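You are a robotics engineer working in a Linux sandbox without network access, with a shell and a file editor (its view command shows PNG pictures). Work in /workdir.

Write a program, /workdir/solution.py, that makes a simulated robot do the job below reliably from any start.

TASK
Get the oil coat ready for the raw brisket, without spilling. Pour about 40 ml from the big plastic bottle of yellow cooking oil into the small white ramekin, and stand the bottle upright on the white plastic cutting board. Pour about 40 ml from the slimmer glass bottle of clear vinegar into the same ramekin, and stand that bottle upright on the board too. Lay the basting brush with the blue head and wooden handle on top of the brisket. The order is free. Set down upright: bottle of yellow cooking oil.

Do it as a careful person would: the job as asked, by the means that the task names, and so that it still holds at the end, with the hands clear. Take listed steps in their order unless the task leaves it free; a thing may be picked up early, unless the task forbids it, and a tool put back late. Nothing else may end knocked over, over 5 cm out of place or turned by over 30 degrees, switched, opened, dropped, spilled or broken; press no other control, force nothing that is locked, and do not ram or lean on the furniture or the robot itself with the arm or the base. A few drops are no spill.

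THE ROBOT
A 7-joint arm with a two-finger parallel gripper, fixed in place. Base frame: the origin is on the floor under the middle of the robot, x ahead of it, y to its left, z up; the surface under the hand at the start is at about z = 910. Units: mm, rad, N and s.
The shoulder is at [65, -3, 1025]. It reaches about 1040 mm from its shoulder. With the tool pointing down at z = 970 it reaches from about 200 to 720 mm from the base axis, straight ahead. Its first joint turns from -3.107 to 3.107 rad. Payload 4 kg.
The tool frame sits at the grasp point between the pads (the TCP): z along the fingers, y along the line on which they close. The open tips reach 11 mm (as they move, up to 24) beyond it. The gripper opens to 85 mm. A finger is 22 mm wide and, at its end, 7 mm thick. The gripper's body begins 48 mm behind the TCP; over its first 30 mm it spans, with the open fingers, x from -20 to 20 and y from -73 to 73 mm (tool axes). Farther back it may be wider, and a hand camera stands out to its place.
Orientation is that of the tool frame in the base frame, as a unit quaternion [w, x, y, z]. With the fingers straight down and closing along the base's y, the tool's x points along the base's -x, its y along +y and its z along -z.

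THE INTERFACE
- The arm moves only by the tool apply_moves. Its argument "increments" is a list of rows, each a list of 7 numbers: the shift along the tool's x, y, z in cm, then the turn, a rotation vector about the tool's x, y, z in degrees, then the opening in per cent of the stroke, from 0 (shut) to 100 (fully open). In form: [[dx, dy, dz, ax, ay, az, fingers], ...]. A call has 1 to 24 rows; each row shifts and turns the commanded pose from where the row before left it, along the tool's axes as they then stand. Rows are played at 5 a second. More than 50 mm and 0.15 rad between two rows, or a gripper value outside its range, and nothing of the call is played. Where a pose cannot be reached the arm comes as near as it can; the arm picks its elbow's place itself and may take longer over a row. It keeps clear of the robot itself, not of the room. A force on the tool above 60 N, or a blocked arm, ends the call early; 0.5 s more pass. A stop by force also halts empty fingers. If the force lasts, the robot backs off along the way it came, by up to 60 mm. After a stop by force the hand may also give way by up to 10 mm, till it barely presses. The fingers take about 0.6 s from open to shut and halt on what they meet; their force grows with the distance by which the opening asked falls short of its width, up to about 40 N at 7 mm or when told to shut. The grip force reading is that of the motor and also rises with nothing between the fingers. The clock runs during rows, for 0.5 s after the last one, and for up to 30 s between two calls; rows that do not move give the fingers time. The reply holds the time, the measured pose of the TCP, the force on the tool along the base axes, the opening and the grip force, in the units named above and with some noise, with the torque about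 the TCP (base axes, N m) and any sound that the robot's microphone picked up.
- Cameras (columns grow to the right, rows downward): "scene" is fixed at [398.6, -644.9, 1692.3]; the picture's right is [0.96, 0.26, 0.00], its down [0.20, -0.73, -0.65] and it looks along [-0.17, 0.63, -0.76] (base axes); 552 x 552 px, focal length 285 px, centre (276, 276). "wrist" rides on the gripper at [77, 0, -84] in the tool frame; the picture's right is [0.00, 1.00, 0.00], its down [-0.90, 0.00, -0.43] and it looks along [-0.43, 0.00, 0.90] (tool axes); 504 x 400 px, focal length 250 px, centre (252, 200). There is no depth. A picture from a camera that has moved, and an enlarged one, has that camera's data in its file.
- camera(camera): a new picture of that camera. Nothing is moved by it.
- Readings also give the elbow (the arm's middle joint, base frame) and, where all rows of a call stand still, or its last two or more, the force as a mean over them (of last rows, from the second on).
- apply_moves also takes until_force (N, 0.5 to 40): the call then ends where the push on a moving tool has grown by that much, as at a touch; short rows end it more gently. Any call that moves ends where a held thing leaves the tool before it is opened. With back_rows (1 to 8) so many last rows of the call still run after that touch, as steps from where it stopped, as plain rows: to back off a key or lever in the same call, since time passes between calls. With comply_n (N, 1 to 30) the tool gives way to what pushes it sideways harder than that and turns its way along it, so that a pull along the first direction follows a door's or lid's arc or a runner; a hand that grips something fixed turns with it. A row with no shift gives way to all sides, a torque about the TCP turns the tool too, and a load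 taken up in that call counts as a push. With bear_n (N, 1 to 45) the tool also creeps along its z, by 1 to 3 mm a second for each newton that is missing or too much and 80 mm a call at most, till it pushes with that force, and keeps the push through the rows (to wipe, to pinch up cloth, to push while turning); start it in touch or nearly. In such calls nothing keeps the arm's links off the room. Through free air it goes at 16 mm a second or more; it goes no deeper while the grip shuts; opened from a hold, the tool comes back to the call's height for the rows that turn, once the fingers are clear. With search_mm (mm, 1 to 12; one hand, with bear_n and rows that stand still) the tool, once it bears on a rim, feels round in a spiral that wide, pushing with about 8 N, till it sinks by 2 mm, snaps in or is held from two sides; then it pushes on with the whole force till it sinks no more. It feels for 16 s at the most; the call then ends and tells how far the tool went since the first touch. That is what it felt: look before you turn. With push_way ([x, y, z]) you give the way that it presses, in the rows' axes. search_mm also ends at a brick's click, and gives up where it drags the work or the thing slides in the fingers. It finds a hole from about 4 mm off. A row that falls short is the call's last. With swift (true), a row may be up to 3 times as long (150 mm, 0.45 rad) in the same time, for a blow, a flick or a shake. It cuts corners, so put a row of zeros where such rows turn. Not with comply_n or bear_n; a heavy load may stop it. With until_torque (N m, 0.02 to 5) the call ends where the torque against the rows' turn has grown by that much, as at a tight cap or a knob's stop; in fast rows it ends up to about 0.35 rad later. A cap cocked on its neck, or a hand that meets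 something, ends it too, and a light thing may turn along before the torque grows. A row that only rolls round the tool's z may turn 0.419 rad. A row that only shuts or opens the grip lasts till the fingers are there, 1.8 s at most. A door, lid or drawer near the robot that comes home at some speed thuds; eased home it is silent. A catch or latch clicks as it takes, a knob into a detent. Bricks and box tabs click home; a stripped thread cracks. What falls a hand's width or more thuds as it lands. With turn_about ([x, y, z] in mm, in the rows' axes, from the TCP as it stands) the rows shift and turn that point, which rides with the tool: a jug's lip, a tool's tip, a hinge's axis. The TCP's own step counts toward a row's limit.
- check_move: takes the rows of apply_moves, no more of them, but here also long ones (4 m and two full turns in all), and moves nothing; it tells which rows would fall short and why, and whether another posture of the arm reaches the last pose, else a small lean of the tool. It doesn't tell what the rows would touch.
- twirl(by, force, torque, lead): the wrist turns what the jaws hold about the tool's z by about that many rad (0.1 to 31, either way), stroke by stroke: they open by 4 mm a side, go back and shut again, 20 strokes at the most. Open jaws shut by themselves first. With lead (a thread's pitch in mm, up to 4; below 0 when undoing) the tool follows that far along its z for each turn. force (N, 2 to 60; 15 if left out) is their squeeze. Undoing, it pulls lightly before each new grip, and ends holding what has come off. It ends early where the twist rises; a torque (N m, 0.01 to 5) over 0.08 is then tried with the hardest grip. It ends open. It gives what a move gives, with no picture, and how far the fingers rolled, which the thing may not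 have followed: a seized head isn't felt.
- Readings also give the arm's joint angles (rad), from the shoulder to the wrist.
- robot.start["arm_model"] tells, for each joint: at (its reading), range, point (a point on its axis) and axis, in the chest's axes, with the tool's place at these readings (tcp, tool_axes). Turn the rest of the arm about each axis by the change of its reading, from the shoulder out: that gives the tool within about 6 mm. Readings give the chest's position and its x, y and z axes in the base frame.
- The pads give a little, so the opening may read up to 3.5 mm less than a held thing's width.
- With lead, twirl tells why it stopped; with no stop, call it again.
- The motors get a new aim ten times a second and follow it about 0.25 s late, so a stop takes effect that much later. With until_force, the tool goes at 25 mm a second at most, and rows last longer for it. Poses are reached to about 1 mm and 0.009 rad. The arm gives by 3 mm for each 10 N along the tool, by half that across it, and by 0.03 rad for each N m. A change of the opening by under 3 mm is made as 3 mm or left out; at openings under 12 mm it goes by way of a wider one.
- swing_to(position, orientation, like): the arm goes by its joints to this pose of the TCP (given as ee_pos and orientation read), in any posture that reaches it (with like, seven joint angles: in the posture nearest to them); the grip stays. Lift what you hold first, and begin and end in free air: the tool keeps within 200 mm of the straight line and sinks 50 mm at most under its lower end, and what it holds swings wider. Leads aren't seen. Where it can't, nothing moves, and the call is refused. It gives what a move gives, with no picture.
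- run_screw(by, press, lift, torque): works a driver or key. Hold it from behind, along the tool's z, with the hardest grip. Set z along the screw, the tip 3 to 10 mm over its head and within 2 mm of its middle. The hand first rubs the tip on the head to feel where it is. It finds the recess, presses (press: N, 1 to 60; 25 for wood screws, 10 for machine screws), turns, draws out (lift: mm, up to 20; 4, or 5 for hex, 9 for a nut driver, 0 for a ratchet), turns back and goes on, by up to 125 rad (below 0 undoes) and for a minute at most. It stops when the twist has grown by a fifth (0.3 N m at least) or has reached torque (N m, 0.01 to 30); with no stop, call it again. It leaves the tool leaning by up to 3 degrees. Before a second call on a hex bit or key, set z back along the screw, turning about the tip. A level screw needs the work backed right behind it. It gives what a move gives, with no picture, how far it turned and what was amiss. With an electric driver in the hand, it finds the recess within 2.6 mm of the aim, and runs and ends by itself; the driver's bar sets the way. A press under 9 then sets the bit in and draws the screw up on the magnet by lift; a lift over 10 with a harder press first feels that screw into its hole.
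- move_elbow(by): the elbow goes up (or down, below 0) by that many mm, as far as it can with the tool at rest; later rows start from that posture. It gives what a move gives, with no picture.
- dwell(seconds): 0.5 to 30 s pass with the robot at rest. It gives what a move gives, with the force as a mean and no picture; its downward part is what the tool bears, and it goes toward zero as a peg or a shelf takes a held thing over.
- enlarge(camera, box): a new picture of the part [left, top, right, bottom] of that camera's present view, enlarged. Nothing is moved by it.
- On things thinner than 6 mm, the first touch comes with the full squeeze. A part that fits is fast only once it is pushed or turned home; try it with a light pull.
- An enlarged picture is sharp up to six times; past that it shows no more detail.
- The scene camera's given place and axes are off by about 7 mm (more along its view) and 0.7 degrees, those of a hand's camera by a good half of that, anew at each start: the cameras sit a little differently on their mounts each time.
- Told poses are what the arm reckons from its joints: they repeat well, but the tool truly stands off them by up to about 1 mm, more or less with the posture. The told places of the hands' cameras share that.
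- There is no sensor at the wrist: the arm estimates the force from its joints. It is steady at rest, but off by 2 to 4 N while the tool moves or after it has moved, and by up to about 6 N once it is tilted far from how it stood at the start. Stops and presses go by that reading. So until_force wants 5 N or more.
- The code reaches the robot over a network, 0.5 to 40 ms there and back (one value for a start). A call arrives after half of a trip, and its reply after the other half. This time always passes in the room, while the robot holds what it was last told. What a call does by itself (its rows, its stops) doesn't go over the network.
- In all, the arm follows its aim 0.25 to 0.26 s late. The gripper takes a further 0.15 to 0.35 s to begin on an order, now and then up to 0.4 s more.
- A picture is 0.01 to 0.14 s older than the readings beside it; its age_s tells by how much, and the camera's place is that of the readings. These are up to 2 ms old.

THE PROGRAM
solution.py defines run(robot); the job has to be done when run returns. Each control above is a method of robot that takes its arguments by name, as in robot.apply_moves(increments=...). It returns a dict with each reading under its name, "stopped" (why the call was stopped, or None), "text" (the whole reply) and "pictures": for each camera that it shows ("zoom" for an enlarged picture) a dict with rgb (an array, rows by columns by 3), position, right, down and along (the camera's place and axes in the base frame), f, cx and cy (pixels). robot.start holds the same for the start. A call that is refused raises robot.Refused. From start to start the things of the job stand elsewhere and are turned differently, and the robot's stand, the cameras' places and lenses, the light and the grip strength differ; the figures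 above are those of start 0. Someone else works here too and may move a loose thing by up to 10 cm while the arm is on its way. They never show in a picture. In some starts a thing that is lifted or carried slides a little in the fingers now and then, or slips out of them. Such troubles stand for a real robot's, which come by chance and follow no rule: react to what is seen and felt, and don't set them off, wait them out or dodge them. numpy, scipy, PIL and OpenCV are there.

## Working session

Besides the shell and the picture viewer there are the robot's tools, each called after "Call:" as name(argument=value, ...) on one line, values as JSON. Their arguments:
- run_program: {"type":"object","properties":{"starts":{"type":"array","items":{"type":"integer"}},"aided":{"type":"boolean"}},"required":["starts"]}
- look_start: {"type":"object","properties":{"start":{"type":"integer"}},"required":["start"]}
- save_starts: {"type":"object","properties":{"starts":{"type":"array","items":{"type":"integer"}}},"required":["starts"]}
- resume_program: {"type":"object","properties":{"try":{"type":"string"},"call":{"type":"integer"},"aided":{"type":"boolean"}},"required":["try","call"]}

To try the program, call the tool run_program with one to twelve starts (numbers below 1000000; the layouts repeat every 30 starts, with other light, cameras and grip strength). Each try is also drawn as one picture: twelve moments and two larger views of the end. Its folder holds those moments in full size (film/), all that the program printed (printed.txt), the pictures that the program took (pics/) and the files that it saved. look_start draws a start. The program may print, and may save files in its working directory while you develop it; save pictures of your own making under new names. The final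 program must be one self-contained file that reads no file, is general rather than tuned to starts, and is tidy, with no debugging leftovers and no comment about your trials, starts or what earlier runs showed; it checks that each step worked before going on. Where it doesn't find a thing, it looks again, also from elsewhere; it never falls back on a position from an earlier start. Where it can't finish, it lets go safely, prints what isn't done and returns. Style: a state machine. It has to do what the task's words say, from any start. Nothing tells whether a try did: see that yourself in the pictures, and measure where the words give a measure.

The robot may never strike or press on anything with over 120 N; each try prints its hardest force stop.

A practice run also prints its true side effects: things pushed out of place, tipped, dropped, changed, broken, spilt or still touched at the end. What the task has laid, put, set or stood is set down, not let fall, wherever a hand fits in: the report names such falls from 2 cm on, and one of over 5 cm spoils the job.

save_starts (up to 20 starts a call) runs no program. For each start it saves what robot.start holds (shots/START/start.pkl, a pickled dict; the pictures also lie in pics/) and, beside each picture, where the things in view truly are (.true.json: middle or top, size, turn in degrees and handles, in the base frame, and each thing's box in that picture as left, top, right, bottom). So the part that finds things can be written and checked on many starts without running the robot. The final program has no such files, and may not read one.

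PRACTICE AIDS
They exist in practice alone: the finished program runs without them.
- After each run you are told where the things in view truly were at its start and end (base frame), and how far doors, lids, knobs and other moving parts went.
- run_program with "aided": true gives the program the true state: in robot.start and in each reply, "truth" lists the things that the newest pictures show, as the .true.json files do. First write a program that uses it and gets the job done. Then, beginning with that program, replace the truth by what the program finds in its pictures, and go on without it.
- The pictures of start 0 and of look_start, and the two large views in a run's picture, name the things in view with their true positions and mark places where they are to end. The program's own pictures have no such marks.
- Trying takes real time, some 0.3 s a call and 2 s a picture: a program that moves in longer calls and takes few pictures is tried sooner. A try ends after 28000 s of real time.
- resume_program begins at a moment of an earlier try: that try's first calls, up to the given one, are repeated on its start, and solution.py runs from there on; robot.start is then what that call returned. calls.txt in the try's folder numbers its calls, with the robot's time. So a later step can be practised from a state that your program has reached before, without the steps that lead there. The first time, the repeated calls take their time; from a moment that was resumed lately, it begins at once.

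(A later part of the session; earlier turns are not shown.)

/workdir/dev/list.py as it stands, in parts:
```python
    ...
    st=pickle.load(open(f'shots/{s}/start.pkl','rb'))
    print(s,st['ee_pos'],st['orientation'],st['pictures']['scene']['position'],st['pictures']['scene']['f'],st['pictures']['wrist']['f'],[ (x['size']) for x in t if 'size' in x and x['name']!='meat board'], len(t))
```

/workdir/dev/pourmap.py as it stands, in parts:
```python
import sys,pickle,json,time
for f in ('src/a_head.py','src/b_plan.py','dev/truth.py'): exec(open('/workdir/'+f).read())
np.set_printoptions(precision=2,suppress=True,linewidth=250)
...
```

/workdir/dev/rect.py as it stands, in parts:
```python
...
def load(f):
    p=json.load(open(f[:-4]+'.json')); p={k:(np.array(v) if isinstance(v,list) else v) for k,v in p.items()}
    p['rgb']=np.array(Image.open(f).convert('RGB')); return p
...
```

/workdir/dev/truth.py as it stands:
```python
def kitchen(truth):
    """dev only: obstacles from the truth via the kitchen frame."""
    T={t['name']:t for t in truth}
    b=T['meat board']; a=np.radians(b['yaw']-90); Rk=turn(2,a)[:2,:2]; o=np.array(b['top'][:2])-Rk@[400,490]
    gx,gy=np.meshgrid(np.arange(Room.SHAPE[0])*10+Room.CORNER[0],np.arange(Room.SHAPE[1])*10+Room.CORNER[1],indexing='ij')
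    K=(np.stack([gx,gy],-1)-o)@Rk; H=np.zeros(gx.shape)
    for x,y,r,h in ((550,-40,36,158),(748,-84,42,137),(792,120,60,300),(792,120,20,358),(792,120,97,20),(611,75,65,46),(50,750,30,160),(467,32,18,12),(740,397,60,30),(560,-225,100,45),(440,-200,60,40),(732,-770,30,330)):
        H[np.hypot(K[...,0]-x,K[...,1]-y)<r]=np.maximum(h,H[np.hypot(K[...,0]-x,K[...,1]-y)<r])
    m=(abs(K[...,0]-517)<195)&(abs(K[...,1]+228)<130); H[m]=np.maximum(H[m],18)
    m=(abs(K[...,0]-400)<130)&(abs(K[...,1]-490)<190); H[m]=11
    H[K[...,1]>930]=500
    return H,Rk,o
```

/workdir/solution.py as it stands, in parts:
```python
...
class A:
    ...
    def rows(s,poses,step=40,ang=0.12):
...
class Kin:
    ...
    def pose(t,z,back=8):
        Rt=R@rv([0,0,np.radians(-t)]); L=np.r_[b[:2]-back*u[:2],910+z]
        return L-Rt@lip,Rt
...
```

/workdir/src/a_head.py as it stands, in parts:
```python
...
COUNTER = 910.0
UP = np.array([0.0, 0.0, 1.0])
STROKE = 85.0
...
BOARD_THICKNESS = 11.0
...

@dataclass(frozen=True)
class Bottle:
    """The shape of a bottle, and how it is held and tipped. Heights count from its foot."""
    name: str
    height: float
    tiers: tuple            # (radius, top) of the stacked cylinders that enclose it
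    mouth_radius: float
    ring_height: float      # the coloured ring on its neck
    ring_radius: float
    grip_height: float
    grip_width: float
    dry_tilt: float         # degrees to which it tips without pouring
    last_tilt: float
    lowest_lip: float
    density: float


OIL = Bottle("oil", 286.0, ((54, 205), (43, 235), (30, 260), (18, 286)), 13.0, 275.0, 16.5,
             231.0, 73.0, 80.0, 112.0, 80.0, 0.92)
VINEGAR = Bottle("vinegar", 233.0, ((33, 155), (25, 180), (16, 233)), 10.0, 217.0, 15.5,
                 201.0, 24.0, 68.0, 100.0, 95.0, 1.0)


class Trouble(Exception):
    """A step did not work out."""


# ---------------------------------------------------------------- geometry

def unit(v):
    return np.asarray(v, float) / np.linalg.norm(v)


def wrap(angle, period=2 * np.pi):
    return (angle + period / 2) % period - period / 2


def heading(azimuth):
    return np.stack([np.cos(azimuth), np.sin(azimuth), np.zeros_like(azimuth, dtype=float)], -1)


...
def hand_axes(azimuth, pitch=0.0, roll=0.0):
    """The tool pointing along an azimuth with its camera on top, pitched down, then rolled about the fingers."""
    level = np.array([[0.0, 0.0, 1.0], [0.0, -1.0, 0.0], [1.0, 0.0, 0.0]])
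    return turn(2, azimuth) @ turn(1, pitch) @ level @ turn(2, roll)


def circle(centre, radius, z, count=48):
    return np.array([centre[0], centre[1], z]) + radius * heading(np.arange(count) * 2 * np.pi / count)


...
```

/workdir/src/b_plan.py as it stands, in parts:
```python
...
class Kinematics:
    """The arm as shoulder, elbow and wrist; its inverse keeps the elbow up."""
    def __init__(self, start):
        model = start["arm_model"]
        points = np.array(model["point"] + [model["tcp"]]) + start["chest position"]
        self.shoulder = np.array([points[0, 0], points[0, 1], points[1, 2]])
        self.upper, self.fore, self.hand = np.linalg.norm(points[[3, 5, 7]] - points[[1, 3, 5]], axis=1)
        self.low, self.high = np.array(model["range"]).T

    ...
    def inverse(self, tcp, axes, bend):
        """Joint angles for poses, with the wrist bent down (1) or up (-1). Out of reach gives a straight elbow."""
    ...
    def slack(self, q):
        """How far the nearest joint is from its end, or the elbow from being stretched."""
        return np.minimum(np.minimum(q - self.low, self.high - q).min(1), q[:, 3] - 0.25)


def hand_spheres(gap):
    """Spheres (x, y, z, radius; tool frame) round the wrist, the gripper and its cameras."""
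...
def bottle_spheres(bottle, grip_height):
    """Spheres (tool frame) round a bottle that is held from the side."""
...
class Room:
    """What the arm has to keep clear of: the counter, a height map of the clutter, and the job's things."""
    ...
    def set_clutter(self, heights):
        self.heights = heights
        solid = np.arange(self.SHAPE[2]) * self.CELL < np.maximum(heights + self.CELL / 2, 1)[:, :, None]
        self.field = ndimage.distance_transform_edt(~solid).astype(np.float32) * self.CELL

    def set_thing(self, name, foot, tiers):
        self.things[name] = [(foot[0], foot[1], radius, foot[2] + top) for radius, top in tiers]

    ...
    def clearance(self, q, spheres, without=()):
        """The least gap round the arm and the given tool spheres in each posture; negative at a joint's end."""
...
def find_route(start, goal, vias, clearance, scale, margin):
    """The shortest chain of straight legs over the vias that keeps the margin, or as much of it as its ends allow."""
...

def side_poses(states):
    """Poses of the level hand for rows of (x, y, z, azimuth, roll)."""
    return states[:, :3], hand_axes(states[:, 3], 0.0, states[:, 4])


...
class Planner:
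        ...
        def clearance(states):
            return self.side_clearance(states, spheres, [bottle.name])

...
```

```bash
cd /workdir; python3 - <<'E'
import re
s=open('src/b_plan.py').read()
i=s.index('def side_poses')
s=s[:i]+'''def poses_of(states):
    """TCPs and tool axes for rows of hand states (x, y, z, azimuth, pitch, roll)."""
    return states[:, :3], hand_axes(*states[:, 3:].T)


def raised(state, height):
    return state + [0, 0, height, 0, 0, 0]


@dataclass
class Pour:
    """A way of tipping a bottle over the ramekin by rolling the hand."""
    bottle: Bottle
    target: np.ndarray      # the ramekin's middle
    mouth: np.ndarray       # the middle of the bottle's mouth in the tool frame
    azimuth: float
    pitch: float
    side: int
    extra: float            # added height

    def states(self, tilts_deg):
        bottle, degrees = self.bottle, np.atleast_1d(np.asarray(tilts_deg, float))
        tilt = np.radians(degrees)
        angles = np.column_stack(np.broadcast_arrays(self.azimuth, self.pitch,
                                                     self.side * np.arccos(np.cos(tilt) / np.cos(self.pitch))))
        axes = hand_axes(*angles.T)
        forward = heading(np.arctan2(axes[:, 1, 0], axes[:, 0, 0]))
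        lip_to_mouth = bottle.mouth_radius * (np.sin(tilt)[:, None] * UP - np.cos(tilt)[:, None] * forward)
        drop = bottle.height * np.cos(tilt) + (bottle.tiers[0][0] - bottle.mouth_radius) * np.sin(tilt)
        height = np.maximum(drop + 30, np.interp(degrees, [bottle.dry_tilt, bottle.dry_tilt + 10],
                                                 [bottle.lowest_lip + 25, bottle.lowest_lip]))
        lip = np.array([*self.target[:2], COUNTER + self.extra]) - bottle.throw * forward + height[:, None] * UP
        return np.column_stack([lip + lip_to_mouth - axes @ self.mouth, angles])


class Planner:
    """Chooses grips, pours and standing places, and the routes between them."""
    JOINT_SCALE = np.array([600.0, 600.0, 400.0, 500.0, 250.0, 300.0, 100.0])
    STATE_SCALE = np.array([1.0, 1.0, 1.0, 250.0, 300.0, 250.0])
    AZIMUTHS = np.radians(np.arange(-150.0, 200.0, 5.0))
    BACK_OFF = 95.0
    LIFT = 30.0

    def __init__(self, kinematics, room):
        self.kin, self.room = kinematics, room
        self.random = np.random.default_rng(0)

    def side_joints(self, states):
        return self.kin.inverse(*poses_of(np.atleast_2d(states)), -1)

    def side_clearance(self, states, spheres, without=()):
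        """Clearance of states with the wrist bent up, which also shun its singular, straight posture."""
        q = self.side_joints(states.reshape(-1, 6))
        gap = np.minimum(self.room.clearance(q, spheres, without), 400 * (-q[:, 5] - 0.1))
        return gap.reshape(states.shape[:-1])

    def swing_route(self, start, goal, spheres, without=()):
        """Postures to swing through."""
        for margin, count in ((35.0, 0), (35.0, 150), (20.0, 250), (10.0, 400)):
            blend = self.random.uniform(0, 1, (count, 1)).round() * 0.8 + self.random.uniform(0, 0.2, (count, 1))
            vias = start + blend * (goal - start) + self.random.normal(0, 0.3, (count, 7)) * [1, 1, 0.2, 1, 1, 1.5, 0.5]
            vias[:, [1, 3]] -= self.random.uniform(0, 0.45, (count, 2))
            route = find_route(start, goal, np.vstack([vias, goal]), lambda q: self.room.clearance(q, spheres, without),
                               self.JOINT_SCALE, margin)
            if route is not None:
                return route
        return None

    def carry_route(self, start, goal, bottle, spheres):
        """Hand states that bring a bottle from start to goal, tipped no further than at either end."""
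        for margin, count in ((25.0, 0), (25.0, 300), (20.0, 600), (12.0, 900)):
            vias = start + self.random.uniform(0, 1, (count, 1)) * (goal - start)
            vias[:, 4:] = start[4:] + self.random.uniform(-0.3, 1.3, (count, 1)).clip(0, 1) * (goal - start)[4:]
            vias[:, :4] += self.random.normal(0, 1, (count, 4)) * [90, 90, 0, 0.45] * self.random.uniform(0, 1.4, (count, 1))
            vias[:, 2] += self.random.uniform(0, 1, count) ** 2 * count / 2.5
            route = find_route(start, goal, np.vstack([vias, goal]),
                               lambda states: self.side_clearance(states, spheres, [bottle.name]), self.STATE_SCALE, margin)
            if route is not None:
                return route
        return None

    def approach(self, bottle, foot, azimuth):
        """Level-hand states from the stand-off to the grip. A shoulder is come down on from a little above."""
        grip = np.array([foot[0], foot[1], foot[2] + bottle.grip_height, azimuth, 0.0, 0.0])
        over = raised(grip, bottle.come_down)
        back = np.array([*heading(azimuth), 0, 0, 0])
        return np.array([over - self.BACK_OFF * back, over - self.BACK_OFF / 2 * back, over, grip])

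    def grip_clearance(self, bottle, foot):
        """For each azimuth, the room for the open hand to come to a standing bottle and lift it."""
        states = np.array([self.approach(bottle, foot, azimuth) for azimuth in self.AZIMUTHS])
        states = np.concatenate([states, raised(states[:, -1:], 2 * self.LIFT)], 1)
        return self.side_clearance(states, hand_spheres(STROKE), [bottle.name]).min(1)

    def pour_clearance(self, pours, spheres):
        bottle = pours[0].bottle
        tilts = np.linspace(bottle.ready_tilt, bottle.last_tilt - 5, 6)
        return self.side_clearance(np.array([pour.states(tilts) for pour in pours]), spheres, [bottle.name]).min(1)

    def pours(self, bottle, target, mouth, spheres):
        """(cost, pour) for the ways of pouring that have room, best first."""
        found = []
        for pitch_deg, pitch_cost in bottle.pitches:
            pours = [Pour(bottle, target, mouth, azimuth, np.radians(pitch_deg), side, extra)
                     for azimuth in self.AZIMUTHS for side in (-1, 1) for extra in (0.0, 12.0, 24.0)]
            found += [(30 / (gap - 2) + pour.extra / 20 + pitch_cost, pour)
                      for pour, gap in zip(pours, self.pour_clearance(pours, spheres)) if gap > 6]
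        return sorted(found, key=lambda pair: pair[0])

    def travel(self, joints, other):
        """A cost for going from some postures to others."""
        return 0.6 * np.abs(joints - other)[..., [0, 4]].sum(-1)

    def pour_route(self, start, pours, spheres):
        """The best of the pours that can be reached from a hand state, and the route to it."""
        ready = np.array([pour.states(pour.bottle.ready_tilt)[0] for _, pour in pours])
        costs = np.array([cost for cost, _ in pours]) + self.travel(self.side_joints(ready), self.side_joints(start))
        for _ in range(4):
            index = costs.argmin()
            if costs[index] == np.inf:
                break
            pour = pours[index][1]
            route = self.carry_route(start, ready[index], pour.bottle, spheres)
            if route is not None:
                return pour, route
            costs[np.linalg.norm(ready[:, 3:] - ready[index, 3:], axis=1) < 0.25] = np.inf
        return None, None

    def grips(self, bottle, foot, faces, target):
        """Azimuths of the grip, best first: with room round the hand, square to flat faces, and near a good pour."""
        gaps = self.grip_clearance(bottle, foot)
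        lifted = np.array([raised(self.approach(bottle, foot, azimuth)[-1], self.LIFT) for azimuth in self.AZIMUTHS])
        costs = np.where(gaps > 10, 40 / np.maximum(gaps, 1), np.inf)
        if faces is not None:
            costs += (wrap(self.AZIMUTHS - faces, np.pi / 2) / 0.25) ** 2
        spheres = np.vstack([hand_spheres(bottle.grip_width), bottle_spheres(bottle, bottle.grip_height)])
        if target is not None:
            pours = self.pours(bottle, target, np.array([bottle.height - bottle.grip_height, 0.0, 0.0]), spheres)
            if not pours:
                return
            ready = self.side_joints(np.array([pour.states(bottle.ready_tilt)[0] for _, pour in pours]))
            costs += (self.travel(self.side_joints(lifted)[:, None], ready) + [cost for cost, _ in pours]).min(1)
        for index in np.argsort(costs)[:6]:
            if costs[index] < np.inf and (target is None or self.pour_route(lifted[index], pours, spheres)[0] is not None):
                yield self.AZIMUTHS[index]

    def stand_route(self, start, bottle, spots, spheres):
        """The route to over the best of the (x, y, cost) spots on the board at which the hand can let go and back off."""
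        options = []
        for x, y, cost in spots:
            foot = np.array([x, y, COUNTER + BOARD_THICKNESS])
            gaps = self.grip_clearance(bottle, foot)
            goals = np.array([self.approach(bottle, foot, azimuth)[-1] for azimuth in self.AZIMUTHS])
            costs = cost + 60 / np.maximum(gaps, 1) + self.travel(self.side_joints(goals), self.side_joints(start))
            options += [(c, tuple(goal)) for c, goal, gap in zip(costs, goals, gaps) if gap > 12]
        for _, goal in sorted(options)[:60:6]:
            route = self.carry_route(start, raised(np.array(goal), self.LIFT), bottle, spheres)
            if route is not None:
                return route
        return None
'''
open('src/b_plan.py','w').write(s)
s=open('src/a_head.py').read()
i=s.index('@dataclass(frozen=True)'); j=s.index('class Trouble')
s=s[:i]+'''@dataclass(frozen=True)
class Bottle:
    """The shape of a bottle, and how it is held and tipped. Heights count from its foot, tilts are degrees."""
    name: str
    height: float
    tiers: tuple            # (radius, top) of the stacked cylinders that enclose it
    mouth_radius: float
    ring_height: float      # the coloured ring on its neck
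    ring_radius: float
    grip_height: float
    grip_width: float
    come_down: float        # the open fingers pass this much above the grip
    ready_tilt: float       # safe anywhere
    dry_tilt: float         # from here on it may pour
    last_tilt: float
    lowest_lip: float
    throw: float            # how far the stream lands beyond the lip
    pitches: tuple          # (downward pitch of the pouring hand, its cost)
    density: float


OIL = Bottle(name="oil", height=286.0, tiers=((54, 205), (43, 235), (30, 260), (18, 286)), mouth_radius=13.0,
             ring_height=275.0, ring_radius=16.5, grip_height=231.0, grip_width=73.0, come_down=16.0,
             ready_tilt=65.0, dry_tilt=80.0, last_tilt=112.0, lowest_lip=80.0, throw=10.0,
             pitches=((0, 0.3), (15, 0.0), (30, 0.8), (45, 2.5)), density=0.92)
VINEGAR = Bottle(name="vinegar", height=233.0, tiers=((33, 155), (25, 180), (16, 233)), mouth_radius=10.0,
                 ring_height=217.0, ring_radius=15.5, grip_height=150.0, grip_width=62.0, come_down=0.0,
                 ready_tilt=52.0, dry_tilt=66.0, last_tilt=100.0, lowest_lip=80.0, throw=10.0,
                 pitches=((0, 0.3), (15, 0.0), (30, 0.8), (45, 2.5)), density=1.0)


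'''+s[j:]
open('src/a_head.py','w').write(s)
E
cat > dev/plantest.py <<'E'
import sys,pickle,json,time
for f in ('src/a_head.py','src/b_plan.py','dev/truth.py'): exec(open('/workdir/'+f).read())
np.set_printoptions(precision=2,suppress=True,linewidth=170)
for s in (map(int,sys.argv[1:]) if sys.argv[1:] else range(30)):
    st=pickle.load(open(f'shots/{s}/start.pkl','rb')); truth=json.load(open(f'shots/{s}/pics/000_scene.true.json'))['things']
    T={t['name']:t for t in truth}; kin=Kinematics(st); room=Room(kin); P=Planner(kin,room)
    H,Rk,o=kitchen(truth); room.set_clutter(H)
    feet={b.name:np.r_[T[n]['centre'][:2],COUNTER] for b,n in ((OIL,'bottle of cooking oil'),(VINEGAR,'bottle of vinegar'))}
    ram=np.r_[T['rub bowl']['centre'][:2],COUNTER]
    room.set_thing('ramekin',ram,[(45,46)])
    for b in (OIL,VINEGAR): room.set_thing(b.name,feet[b.name],b.tiers)
    q=kin.inverse(np.array([[400,100,1330.]]),hand_axes(np.array([0.3]),1.0),1)[0]
    out=f'{s:2d}'; t0=time.time()
    for b in (OIL,VINEGAR):
        faces=np.radians(T['bottle of cooking oil']['yaw']) if b is OIL else None
        az=next(P.grips(b,feet[b.name],faces,ram),None)
        if az is None: out+=f' | {b.name} NO GRIP'; break
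        ap=P.approach(b,feet[b.name],az); r0=P.swing_route(q,P.side_joints(ap[0])[0],hand_spheres(85))
        sph=np.vstack([hand_spheres(b.grip_width),bottle_spheres(b,b.grip_height)]); mouth=np.array([b.height-b.grip_height,0,0])
        pour,r1=P.pour_route(raised(ap[-1],30),P.pours(b,ram,mouth,sph),sph)
        if pour is None: out+=' NO POUR'; break
        spots=[(*(Rk@[400+dx,490+dy]+o),0) for dx in (-50,0,50) for dy in ((90,) if b is OIL else (-70,))]
        r2=P.stand_route(r1[-1],b,spots,sph)
        out+=f' | {b.name[:3]} az {np.degrees(az):4.0f} off {np.degrees(wrap(az-(faces or az),np.pi/2)):3.0f} gap {P.grip_clearance(b,feet[b.name])[np.argmin(abs(P.AZIMUTHS-az))]:3.0f} sw {None if r0 is None else len(r0)} pour {np.degrees(pour.azimuth):4.0f} p{np.degrees(pour.pitch):2.0f} {pour.side:2d} +{pour.extra:2.0f} gap {P.pour_clearance([pour],sph)[0]:3.0f} n{len(r1)} h{r1[:,2].max()-910-b.grip_height:3.0f}'
        if r2 is None: out+=' NO STAND'; break
        out+=f' st n{len(r2)} h{r2[:,2].max()-910-b.grip_height:3.0f} az {np.degrees(r2[-1,3]):4.0f}'
        foot=np.r_[r2[-1,:2],921]; room.set_thing(b.name,foot,b.tiers); q=P.side_joints(P.approach(b,foot,r2[-1,3])[0])[0]
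    print(out,f'{time.time()-t0:.1f}s',flush=True)
E
python3 dev/plantest.py
```

```text
 0 | oil az   75 off  -1 gap  67 sw 3 pour   70 p 0  1 +12 gap  12 n3 h110 st n4 h121 az  120 | vin az  -30 off   0 gap  29 sw 3 pour  -40 p15  1 + 0 gap  27 n3 h 30 st n3 h 54 az  -10 2.4s
 1 | oil az   15 off   0 gap  69 sw 3 pour    5 p15  1 +24 gap  26 n4 h 86 st n3 h 99 az   20 | vin az  -70 off   0 gap 101 sw 3 pour  -85 p15  1 + 0 gap  27 n3 h 30 st n3 h 54 az  -30 2.5s
 2 | oil NO GRIP 0.4s
 3 | oil az   60 off   0 gap  63 sw 3 pour   60 p15  1 +24 gap  26 n3 h 64 st n3 h 64 az   70 | vin az  -35 off   0 gap  66 sw 3 pour  -40 p15  1 + 0 gap  27 n3 h 30 st n3 h 54 az   15 2.3s
 4 | oil az  110 off   5 gap  23 sw 2 pour  105 p15  1 +24 gap  26 n4 h107 st n4 h126 az  160 | vin az  130 off   0 gap  58 sw 3 pour  110 p15  1 + 0 gap  27 n3 h 30 st n3 h 45 az  145 2.8s
 5 | oil az   65 off   5 gap  79 sw 3 pour   70 p 0  1 +24 gap  19 n4 h 86 st n4 h103 az  115 | vin az  100 off   0 gap  58 sw 3 pour   75 p15  1 + 0 gap  27 n3 h 30 st n3 h 41 az  100 2.8s
 6 | oil az   65 off   5 gap  71 sw 3 pour   70 p 0  1 +24 gap  19 n4 h 86 st n4 h103 az  115 | vin az  100 off   0 gap  58 sw 4 pour   75 p15  1 + 0 gap  27 n3 h 30 st n3 h 41 az  100 3.0s
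 7 | oil az   65 off   5 gap  44 sw 3 pour   70 p 0  1 +24 gap  19 n4 h127 st n3 h 78 az  115 | vin az  100 off   0 gap  58 sw 3 pour   75 p15  1 + 0 gap  27 n3 h 41 st n3 h 41 az  100 4.4s
 8 | oil az   70 off  10 gap  47 sw 3 pour  -50 p15  1 +24 gap  20 n4 h109 st n4 h 81 az   70 | vin az   95 off   0 gap  55 sw 4 pour  -45 p15  1 + 0 gap  26 n5 h 39 st n4 h 77 az   85 3.3s
 9 | oil az   85 off  -4 gap  55 sw 3 pour   65 p15  1 +24 gap  26 n4 h 86 st n3 h103 az  110 | vin az  -30 off   0 gap  34 sw 3 pour  -40 p15  1 + 0 gap  27 n3 h 30 st n3 h 54 az   10 1.8s
10 | oil az   20 off   5 gap  65 sw 3 pour   20 p15  1 +12 gap  17 n3 h 71 st n3 h120 az   70 | vin az  -60 off   0 gap  95 sw 3 pour  -80 p15  1 + 0 gap  27 n3 h 30 st n3 h 54 az  -50 1.8s
11 | oil az   20 off -16 gap  45 sw 3 pour   20 p 0  1 +24 gap  19 n4 h 86 st n4 h 78 az   70 | vin az  -80 off   0 gap  78 sw 3 pour  -85 p15  1 + 0 gap  27 n3 h 30 st n3 h 54 az  -60 2.6s
12 | oil az   60 off   0 gap  58 sw 3 pour   70 p15  1 +24 gap  26 n4 h113 st n4 h 99 az   60 | vin az  -35 off   0 gap  54 sw 3 pour  -35 p15  1 + 0 gap  27 n3 h 30 st n3 h 54 az  -25 2.7s
13 | oil az   65 off   5 gap  57 sw 3 pour   75 p15  1 +24 gap  26 n4 h 86 st n3 h103 az   60 | vin az  -30 off   0 gap  46 sw 3 pour  -25 p15  1 + 0 gap  27 n3 h 30 st n3 h 54 az   10 2.7s
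14 | oil az   50 off  18 gap  55 sw 3 pour   55 p15  1 +24 gap  26 n3 h 36 st n3 h 64 az   70 | vin az  -35 off   0 gap  66 sw 3 pour  -40 p15  1 + 0 gap  27 n3 h 30 st n3 h 54 az   15 1.6s
15 | oil az   65 off   5 gap  26 sw 3 pour   45 p 0 -1 +24 gap   9 n4 h175 st n4 h143 az  120 | vin az   95 off   0 gap  58 sw 3 pour  120 p30  1 + 0 gap  15 n3 h 65 st n3 h 45 az  125 8.1s
16 | oil az   70 off  10 gap  47 sw 3 pour  -55 p15  1 +24 gap  25 n4 h 47 st n4 h164 az   70 | vin az   95 off   0 gap  55 sw 4 pour  135 p30  1 + 0 gap  15 n3 h 81 st n3 h 65 az  130 4.0s
17 | oil az   20 off   5 gap  48 sw 3 pour   15 p15  1 +24 gap  26 n5 h127 st n3 h 99 az   20 | vin az  -75 off   0 gap 101 sw 3 pour  -80 p15  1 + 0 gap  27 n3 h 30 st n3 h 54 az  -30 3.0s
18 | oil az   60 off   0 gap  63 sw 3 pour   65 p15  1 +24 gap  26 n3 h 36 st n3 h103 az  110 | vin az  -30 off   0 gap  44 sw 3 pour  -35 p15  1 + 0 gap  27 n3 h 30 st n3 h 54 az   10 1.9s
19 | oil az   80 off -17 gap  33 sw 3 pour   60 p15  1 +24 gap  26 n3 h 73 st n3 h103 az  115 | vin az  -35 off   0 gap  41 sw 3 pour  -40 p15  1 + 0 gap  27 n3 h 30 st n3 h 54 az  -25 1.8s
20 | oil az   95 off  -4 gap  27 sw 3 pour   70 p15  1 +24 gap  26 n3 h 93 st n4 h103 az  105 | vin az  100 off   0 gap  58 sw 3 pour   75 p15  1 + 0 gap  27 n3 h 30 st n3 h 54 az  100 3.0s
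21 | oil az   95 off   3 gap  66 sw 3 pour  105 p15  1 +24 gap  26 n3 h 73 st n3 h 69 az  105 | vin az  -25 off   0 gap  68 sw 3 pour  -40 p15  1 + 0 gap  27 n3 h 30 st n3 h 54 az   50 1.5s
22 | oil az   70 off  10 gap  47 sw 3 pour   85 p 0  1 +12 gap  13 n4 h113 st n3 h173 az  115 | vin az  105 off   0 gap  58 sw 3 pour   90 p 0  1 +12 gap  20 n3 h 30 st n3 h 57 az  130 3.6s
23 | oil az   60 off   0 gap  66 sw 3 pour   70 p15  1 +24 gap  26 n4 h 86 st n3 h103 az  110 | vin az  100 off   0 gap  58 sw 3 pour   75 p15  1 + 0 gap  27 n3 h 30 st n3 h 54 az  100 2.0s
24 | oil az   65 off   5 gap  47 sw 3 pour   70 p15  1 +24 gap  19 n4 h113 st n3 h142 az  115 | vin az  100 off   0 gap  58 sw 3 pour   90 p15  1 + 0 gap  27 n3 h 30 st n3 h 54 az  100 4.0s
25 | oil az   65 off   5 gap  67 sw 3 pour   70 p15  1 +24 gap  26 n4 h 86 st n3 h 80 az   65 | vin az  -30 off   0 gap  46 sw 3 pour  -30 p15  1 + 0 gap  27 n3 h 30 st n3 h 54 az   15 2.1s
26 | oil az   15 off   0 gap  50 sw 3 pour   10 p15  1 +24 gap  26 n3 h 66 st n3 h 78 az   65 | vin az  -70 off   0 gap  98 sw 3 pour  -80 p15  1 + 0 gap  27 n3 h 30 st n3 h 54 az  -55 2.1s
27 | oil az   85 off  -6 gap  36 sw 3 pour   65 p15  1 +24 gap  26 n3 h 73 st n3 h126 az  110 | vin az  -35 off   0 gap  48 sw 3 pour  -35 p15  1 + 0 gap  27 n3 h 30 st n3 h 54 az  -25 1.8s
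28 | oil az  -60 off   8 gap  23 sw 3 pour  -70 p15 -1 +24 gap  26 n3 h114 st n3 h 46 az  -25 | vin az  -50 off   0 gap  95 sw 3 pour  -45 p15  1 + 0 gap  27 n3 h 30 st n3 h 54 az  -30 2.4s
29 | oil az   65 off   5 gap  57 sw 3 pour   75 p15  1 +24 gap  26 n4 h113 st n3 h108 az  105 | vin az  100 off   0 gap  58 sw 4 pour   80 p15  1 + 0 gap  27 n3 h 30 st n3 h 54 az  100 2.4s
```

```bash
cd /workdir; cat > dev/pourmap.py <<'E'
import sys,pickle,json,time
for f in ('src/a_head.py','src/b_plan.py','dev/truth.py'): exec(open('/workdir/'+f).read())
np.set_printoptions(precision=2,suppress=True,linewidth=250)
for s in (map(int,sys.argv[1:]) if sys.argv[1:] else range(30)):
    st=pickle.load(open(f'shots/{s}/start.pkl','rb')); truth=json.load(open(f'shots/{s}/pics/000_scene.true.json'))['things']
    T={t['name']:t for t in truth}; kin=Kinematics(st); room=Room(kin); P=Planner(kin,room)
    H,Rk,o=kitchen(truth); room.set_clutter(H)
    feet={b.name:np.r_[T[n]['centre'][:2],COUNTER] for b,n in ((OIL,'bottle of cooking oil'),(VINEGAR,'bottle of vinegar'))}
    ram=np.r_[T['rub bowl']['centre'][:2],COUNTER]
    room.set_thing('ramekin',ram,[(45,46)])
    b=OIL
    sph=np.vstack([hand_spheres(b.grip_width),bottle_spheres(b,b.grip_height)]); mouth=np.array([b.height-b.grip_height,0,0])
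    for vin in (1,0):
      if vin: room.set_thing('vinegar',feet['vinegar'],VINEGAR.tiers)
      else: room.things.pop('vinegar')
      for pitch in (0,15,30,45):
        out=''
        for side in (1,-1):
            AZ=np.radians(np.arange(-180,180,5.))
            pours=[Pour(b,ram,mouth,az,np.radians(pitch),side,24.) for az in AZ]
            g=P.pour_clearance(pours,sph)
            sl=[kin.slack(P.side_joints(p.states(np.linspace(65,107,6)))).min() for p in pours]
            out+=f' side {side}: '+' '.join(f'{np.degrees(a):.0f}:{x:.0f}({y:.2f})' for a,x,y in zip(AZ,g,sl) if x>-12)
        print(s,'vin' if vin else '   ',pitch,out)
E
python3 dev/pourmap.py 2 15
```

```text
2 vin 0  side 1: -80:-7(0.08) 30:-7(0.03) side -1: -100:-11(0.05) 10:-2(0.07)
2 vin 15  side 1: -80:-6(0.11) -75:-0(0.05) side -1: 5:-5(0.04) 70:-12(0.02)
2 vin 30  side 1: -85:-6(0.22) -80:-8(0.17) side -1: 0:-2(0.06) 80:-3(0.04)
2 vin 45  side 1:  side -1: -20:-8(0.03) -15:0(0.06) -10:-2(0.10) -5:-9(0.13) 90:-9(0.09) 95:1(0.07)
2     0  side 1: -115:-1(0.10) -110:3(0.13) -105:3(0.16) -100:6(0.19) -95:13(0.22) -90:19(0.20) -85:19(0.14) -80:12(0.08) 30:-7(0.03) side -1: -100:-11(0.05) 10:-2(0.07)
2     15  side 1: -110:-0(0.21) -105:6(0.24) -100:9(0.26) -95:20(0.28) -90:26(0.22) -85:26(0.17) -80:23(0.11) -75:-0(0.05) side -1: 5:-5(0.04) 70:-12(0.02)
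2     30  side 1: -105:-1(0.31) -100:11(0.33) -95:20(0.32) -90:30(0.27) -85:30(0.22) -80:30(0.17) -75:29(0.12) -70:9(0.07) -65:-11(0.02) side -1: 0:-2(0.06) 80:-3(0.04)
2     45  side 1: -100:-8(0.40) -95:4(0.37) -90:17(0.33) -85:29(0.30) -80:36(0.26) -75:36(0.22) -70:36(0.18) -65:36(0.14) -60:21(0.10) -55:7(0.07) -50:-5(0.04) side -1: -20:-8(0.03) -15:0(0.06) -10:-2(0.10) -5:-9(0.13) 90:-9(0.09) 95:5(0.07) 100:-2(0.05) 105:-10(0.03)
15 vin 0  side 1: 65:-6(0.04) 70:-8(0.10) side -1: -65:-8(0.09) -60:-12(0.02) 45:9(0.07) 50:-6(0.14)
15 vin 15  side 1:  side -1: -60:-11(0.04) 40:-4(0.04) 45:-3(0.11) 105:-12(0.02)
15 vin 30  side 1:  side -1: 35:7(0.07) 40:-5(0.12) 115:-7(0.04)
15 vin 45  side 1:  side -1: 130:-0(0.05) 135:-11(0.02)
15     0  side 1: -80:-5(0.09) -75:3(0.13) -70:3(0.16) -65:3(0.20) -60:6(0.23) -55:13(0.26) -50:19(0.19) -45:19(0.13) -40:3(0.06) 65:-6(0.04) 70:-8(0.10) side -1: -65:-4(0.09) -60:-12(0.02) 45:9(0.07) 50:-6(0.14)
15     15  side 1: -75:-4(0.22) -70:5(0.25) -65:6(0.28) -60:12(0.32) -55:17(0.28) -50:20(0.22) -45:17(0.16) -40:11(0.09) -35:-9(0.03) side -1: -60:-11(0.04) 40:-4(0.04) 45:-3(0.11) 105:-12(0.02)
15     30  side 1: -70:-5(0.33) -65:10(0.37) -60:14(0.38) -55:17(0.33) -50:26(0.28) -45:27(0.22) -40:26(0.17) -35:25(0.11) -30:3(0.06) side -1: 35:7(0.07) 40:-5(0.12) 115:-7(0.04)
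15     45  side 1: -60:2(0.44) -55:16(0.40) -50:26(0.36) -45:36(0.31) -40:36(0.27) -35:36(0.22) -30:36(0.18) -25:36(0.14) -20:21(0.10) -15:7(0.07) -10:-6(0.03) side -1: 130:-0(0.05) 135:-11(0.02)
```

```bash
cd /workdir; cat > src/c_arm.py <<'E'
# ---------------------------------------------------------------- moving

class Lost(Trouble):
    """The held thing has left the fingers."""


class Arm:
    """Sends moves to the robot, keeps the commanded pose, and raises Trouble where a move does not arrive."""

    def __init__(self, robot, kinematics):
        self.robot, self.kin = robot, kinematics
        self.opening = 100.0
        self.note(robot.start)
        self.aim = self.tcp, self.axes

    def note(self, reply):
        self.time, self.gap = reply["t"], reply["finger_gap"]
        self.tcp, self.joints = np.array(reply["ee_pos"], float), np.array(reply["joint angles"], float)
        self.axes = Rotation.from_quat(np.roll(reply["orientation"], -1)).as_matrix()
        self.force = np.array(reply.get("mean force", reply["force"]), float)
        return reply

    def state(self):
        """The commanded pose as a hand state, its azimuth unwound as the first joint is."""
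        tcp, axes = self.aim
        azimuth = self.joints[0] + wrap(np.arctan2(axes[1, 2], axes[0, 2]) - self.joints[0])
        return np.array([*tcp, azimuth, -np.arcsin(axes[2, 2]), np.arctan2(-axes[2, 1], axes[2, 0])])

    def play(self, poses, **options):
        """One row to each pose. Tells whether a touch that was asked for has ended the move."""
        rows, (tcp, axes) = [], self.aim
        for next_tcp, next_axes in poses:
            spin = Rotation.from_matrix(axes.T @ next_axes).as_rotvec(degrees=True)
            rows.append([*map(float, axes.T @ (next_tcp - tcp) / 10), *map(float, spin), self.opening])
            tcp, axes = next_tcp, next_axes
        reply = self.note(self.robot.apply_moves(increments=rows, **options))
        short = any("out of reach" in key for key in reply)
        self.aim = (self.tcp, self.axes) if reply["stopped"] or short else (tcp, axes)
        self.check(reply["stopped"], touch_wanted="until_force" in options)
        if short:
            raise Trouble("a pose was out of reach")
        return bool(reply["stopped"])

    @staticmethod
    def check(stopped, touch_wanted=False):
        if stopped and "left the tool" in stopped:
            raise Lost("the held thing left the fingers")
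        if stopped and not touch_wanted:
            raise Trouble(f"a move was stopped: {stopped}")

    def glide(self, states, step=25.0, **options):
        """Along a chain of hand states, easing in and out."""
        length = np.r_[0, np.cumsum(np.linalg.norm(np.diff(states, axis=0) * Planner.STATE_SCALE, axis=1) + 1e-6)]
        calls = int(length[-1] / (20 * step)) + 1
        count = int(length[-1] / calls / step) + (3 if length[-1] > step else 1)
        speed = np.minimum(1, np.minimum(np.arange(count) + 1, count - np.arange(count)) / 2.5)
        for call in range(calls):
            at = length[-1] * (call + np.cumsum(speed) / speed.sum()) / calls
            path = np.column_stack([np.interp(at, length, column) for column in states.T])
            if self.play(zip(*poses_of(path)), **options):
                return True
        return False

    def shift(self, by, step=20.0, **options):
        tcp, axes = self.aim
        count = int(np.linalg.norm(by) / step) + 1
        return self.play([(tcp + np.asarray(by) * (i + 1) / count, axes) for i in range(count)], **options)

    def swing(self, joints):
        """To a posture, by the joints; in halves where the robot will not go there at once."""
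        tcp, axes, _ = self.kin.forward(joints[None])
        orientation = np.roll(Rotation.from_matrix(axes[0]).as_quat(), 1)
        try:
            reply = self.robot.swing_to(position=tcp[0].tolist(), orientation=orientation.tolist(), like=joints.tolist())
        except self.robot.Refused:
            if np.abs(joints - self.joints).max() < 0.4:
                raise Trouble("a swing was refused") from None
            self.swing((self.joints + joints) / 2)
            return self.swing(joints)
        self.note(reply)
        self.aim = (self.tcp, self.axes) if reply["stopped"] else (tcp[0], axes[0])
        self.check(reply["stopped"])

    def fingers(self, opening):
        self.opening = float(opening)
        self.play([self.aim] * 3)

    def rest(self, seconds):
        self.note(self.robot.dwell(seconds=seconds))
E
cat > dev/exp_hold.py <<'E'
np.set_printoptions(precision=1,suppress=True,linewidth=170)
import dataclasses
def run(robot):
    truth=robot.start['truth']; T={t['name']:t for t in truth}
    kin=Kinematics(robot.start); room=Room(kin); P=Planner(kin,room); arm=Arm(robot,kin)
    H,Rk,o=kitchen(truth); room.set_clutter(H)
    N={'oil':'bottle of cooking oil','vinegar':'bottle of vinegar'}
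    feet={b.name:np.r_[T[N[b.name]]['centre'][:2],COUNTER] for b in (OIL,VINEGAR)}
    ram=np.r_[T['rub bowl']['centre'][:2],COUNTER]; room.set_thing('ramekin',ram,[(45,46)])
    for b in (OIL,VINEGAR): room.set_thing(b.name,feet[b.name],b.tiers)
    def tr(tag,b):
        r=robot.camera(camera='wrist'); t=[t for t in r['truth'] if t['name']==N[b.name]][0]
        qm=P.side_joints(arm.state())[0]
        print(tag,arm.time,'in tool',arm.axes.T@(np.array(t['centre'])-arm.tcp),'tilt',t['tilt'],'gap',arm.gap,'F',arm.force,'dq',np.round(arm.joints-qm,2).tolist(),'err',arm.tcp-arm.aim[0],flush=True)
        return np.array(t['centre'])
    arm.shift([0,0,1262-arm.tcp[2]])
    mode={3:('v',150),18:('v',125),25:('o',231),9:('v',201)}[[k for k,x in ((3,(490,263)),(18,(440,313)),(25,(447,329)),(9,(402,270))) if np.hypot(*(feet['vinegar'][:2]-x))<3][0]]
    b=dataclasses.replace(OIL if mode[0]=='o' else VINEGAR,grip_height=float(mode[1]))
    faces=np.radians(T[N['oil']]['yaw']) if mode[0]=='o' else None
    az=next(P.grips(b,feet[b.name],faces,ram)); ap=P.approach(b,feet[b.name],az)
    for q in P.swing_route(arm.joints,P.side_joints(ap[0])[0],hand_spheres(85))[1:]:
        arm.swing(q); print('swing',arm.time,np.round(arm.joints-q,2).tolist())
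    tr('standoff',b); arm.glide(ap,step=15); tr('at',b); arm.fingers(0); tr('shut',b); arm.shift([0,0,30],10); tr('lift',b)
    sph=np.vstack([hand_spheres(b.grip_width),bottle_spheres(b,b.grip_height)]); mouth=np.array([b.height-b.grip_height,0,0])
    pours=[(c,p) for c,p in P.pours(b,ram,mouth,sph) if abs(p.pitch-np.radians(15))<0.01]
    pour,route=P.pour_route(arm.state(),pours,sph); print(pour.azimuth,pour.side,pour.extra)
    arm.glide(route); tr('ready',b)
    arm.glide(pour.states(np.linspace(b.ready_tilt,b.dry_tilt,5))); tr('dry',b)
    if mode[0]=='o':
        for p in (30,45):
            s=arm.state(); p2=dataclasses.replace(pour,pitch=np.radians(p),extra=40.)
            arm.glide(np.array([s,p2.states(85)[0]])); tr(f'p{p}',b); arm.rest(5); tr('5s',b)
        return
    def look(tag):
        pic=robot.camera(camera='wrist')['pictures']['wrist']
        pts=np.vstack([circle(ram,46,910),circle(ram,46,956)]); d=pts-pic['position']; z=d@pic['along']
        uv=np.c_[pic['cx']+pic['f']*(d@pic['right'])/z,pic['cy']+pic['f']*(d@pic['down'])/z]
        lo=np.maximum(uv.min(0),0); hi=np.minimum(uv.max(0),[504,400])
        robot.enlarge(camera='wrist',box=[int(lo[0]),int(lo[1]),int(hi[0]),int(hi[1])])
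    look('dry'); t=b.dry_tilt; total=0
    while t<96:
        arm.glide(pour.states([t,t+1.5])); t+=1.5
        arm.rest(0.6); f0=arm.force[2]; arm.rest(0.6); f1=arm.force[2]; print(t,arm.time,f0,f1,flush=True)
        if t>73: look(t)
        if f1-f0>0.05: break
    for i in range(5):
        arm.rest(1.0); print('rest',arm.time,arm.force[2]); look(0)
    arm.glide(pour.states([t,t-8])); look(0); arm.rest(2); look(0); tr('end',b)
E
cat src/a_head.py <(echo) src/b_plan.py <(echo;echo) src/c_arm.py dev/truth.py dev/exp_hold.py > solution.py; python3 -c "import ast;ast.parse(open('solution.py').read())"
```

```text
(no output)
```

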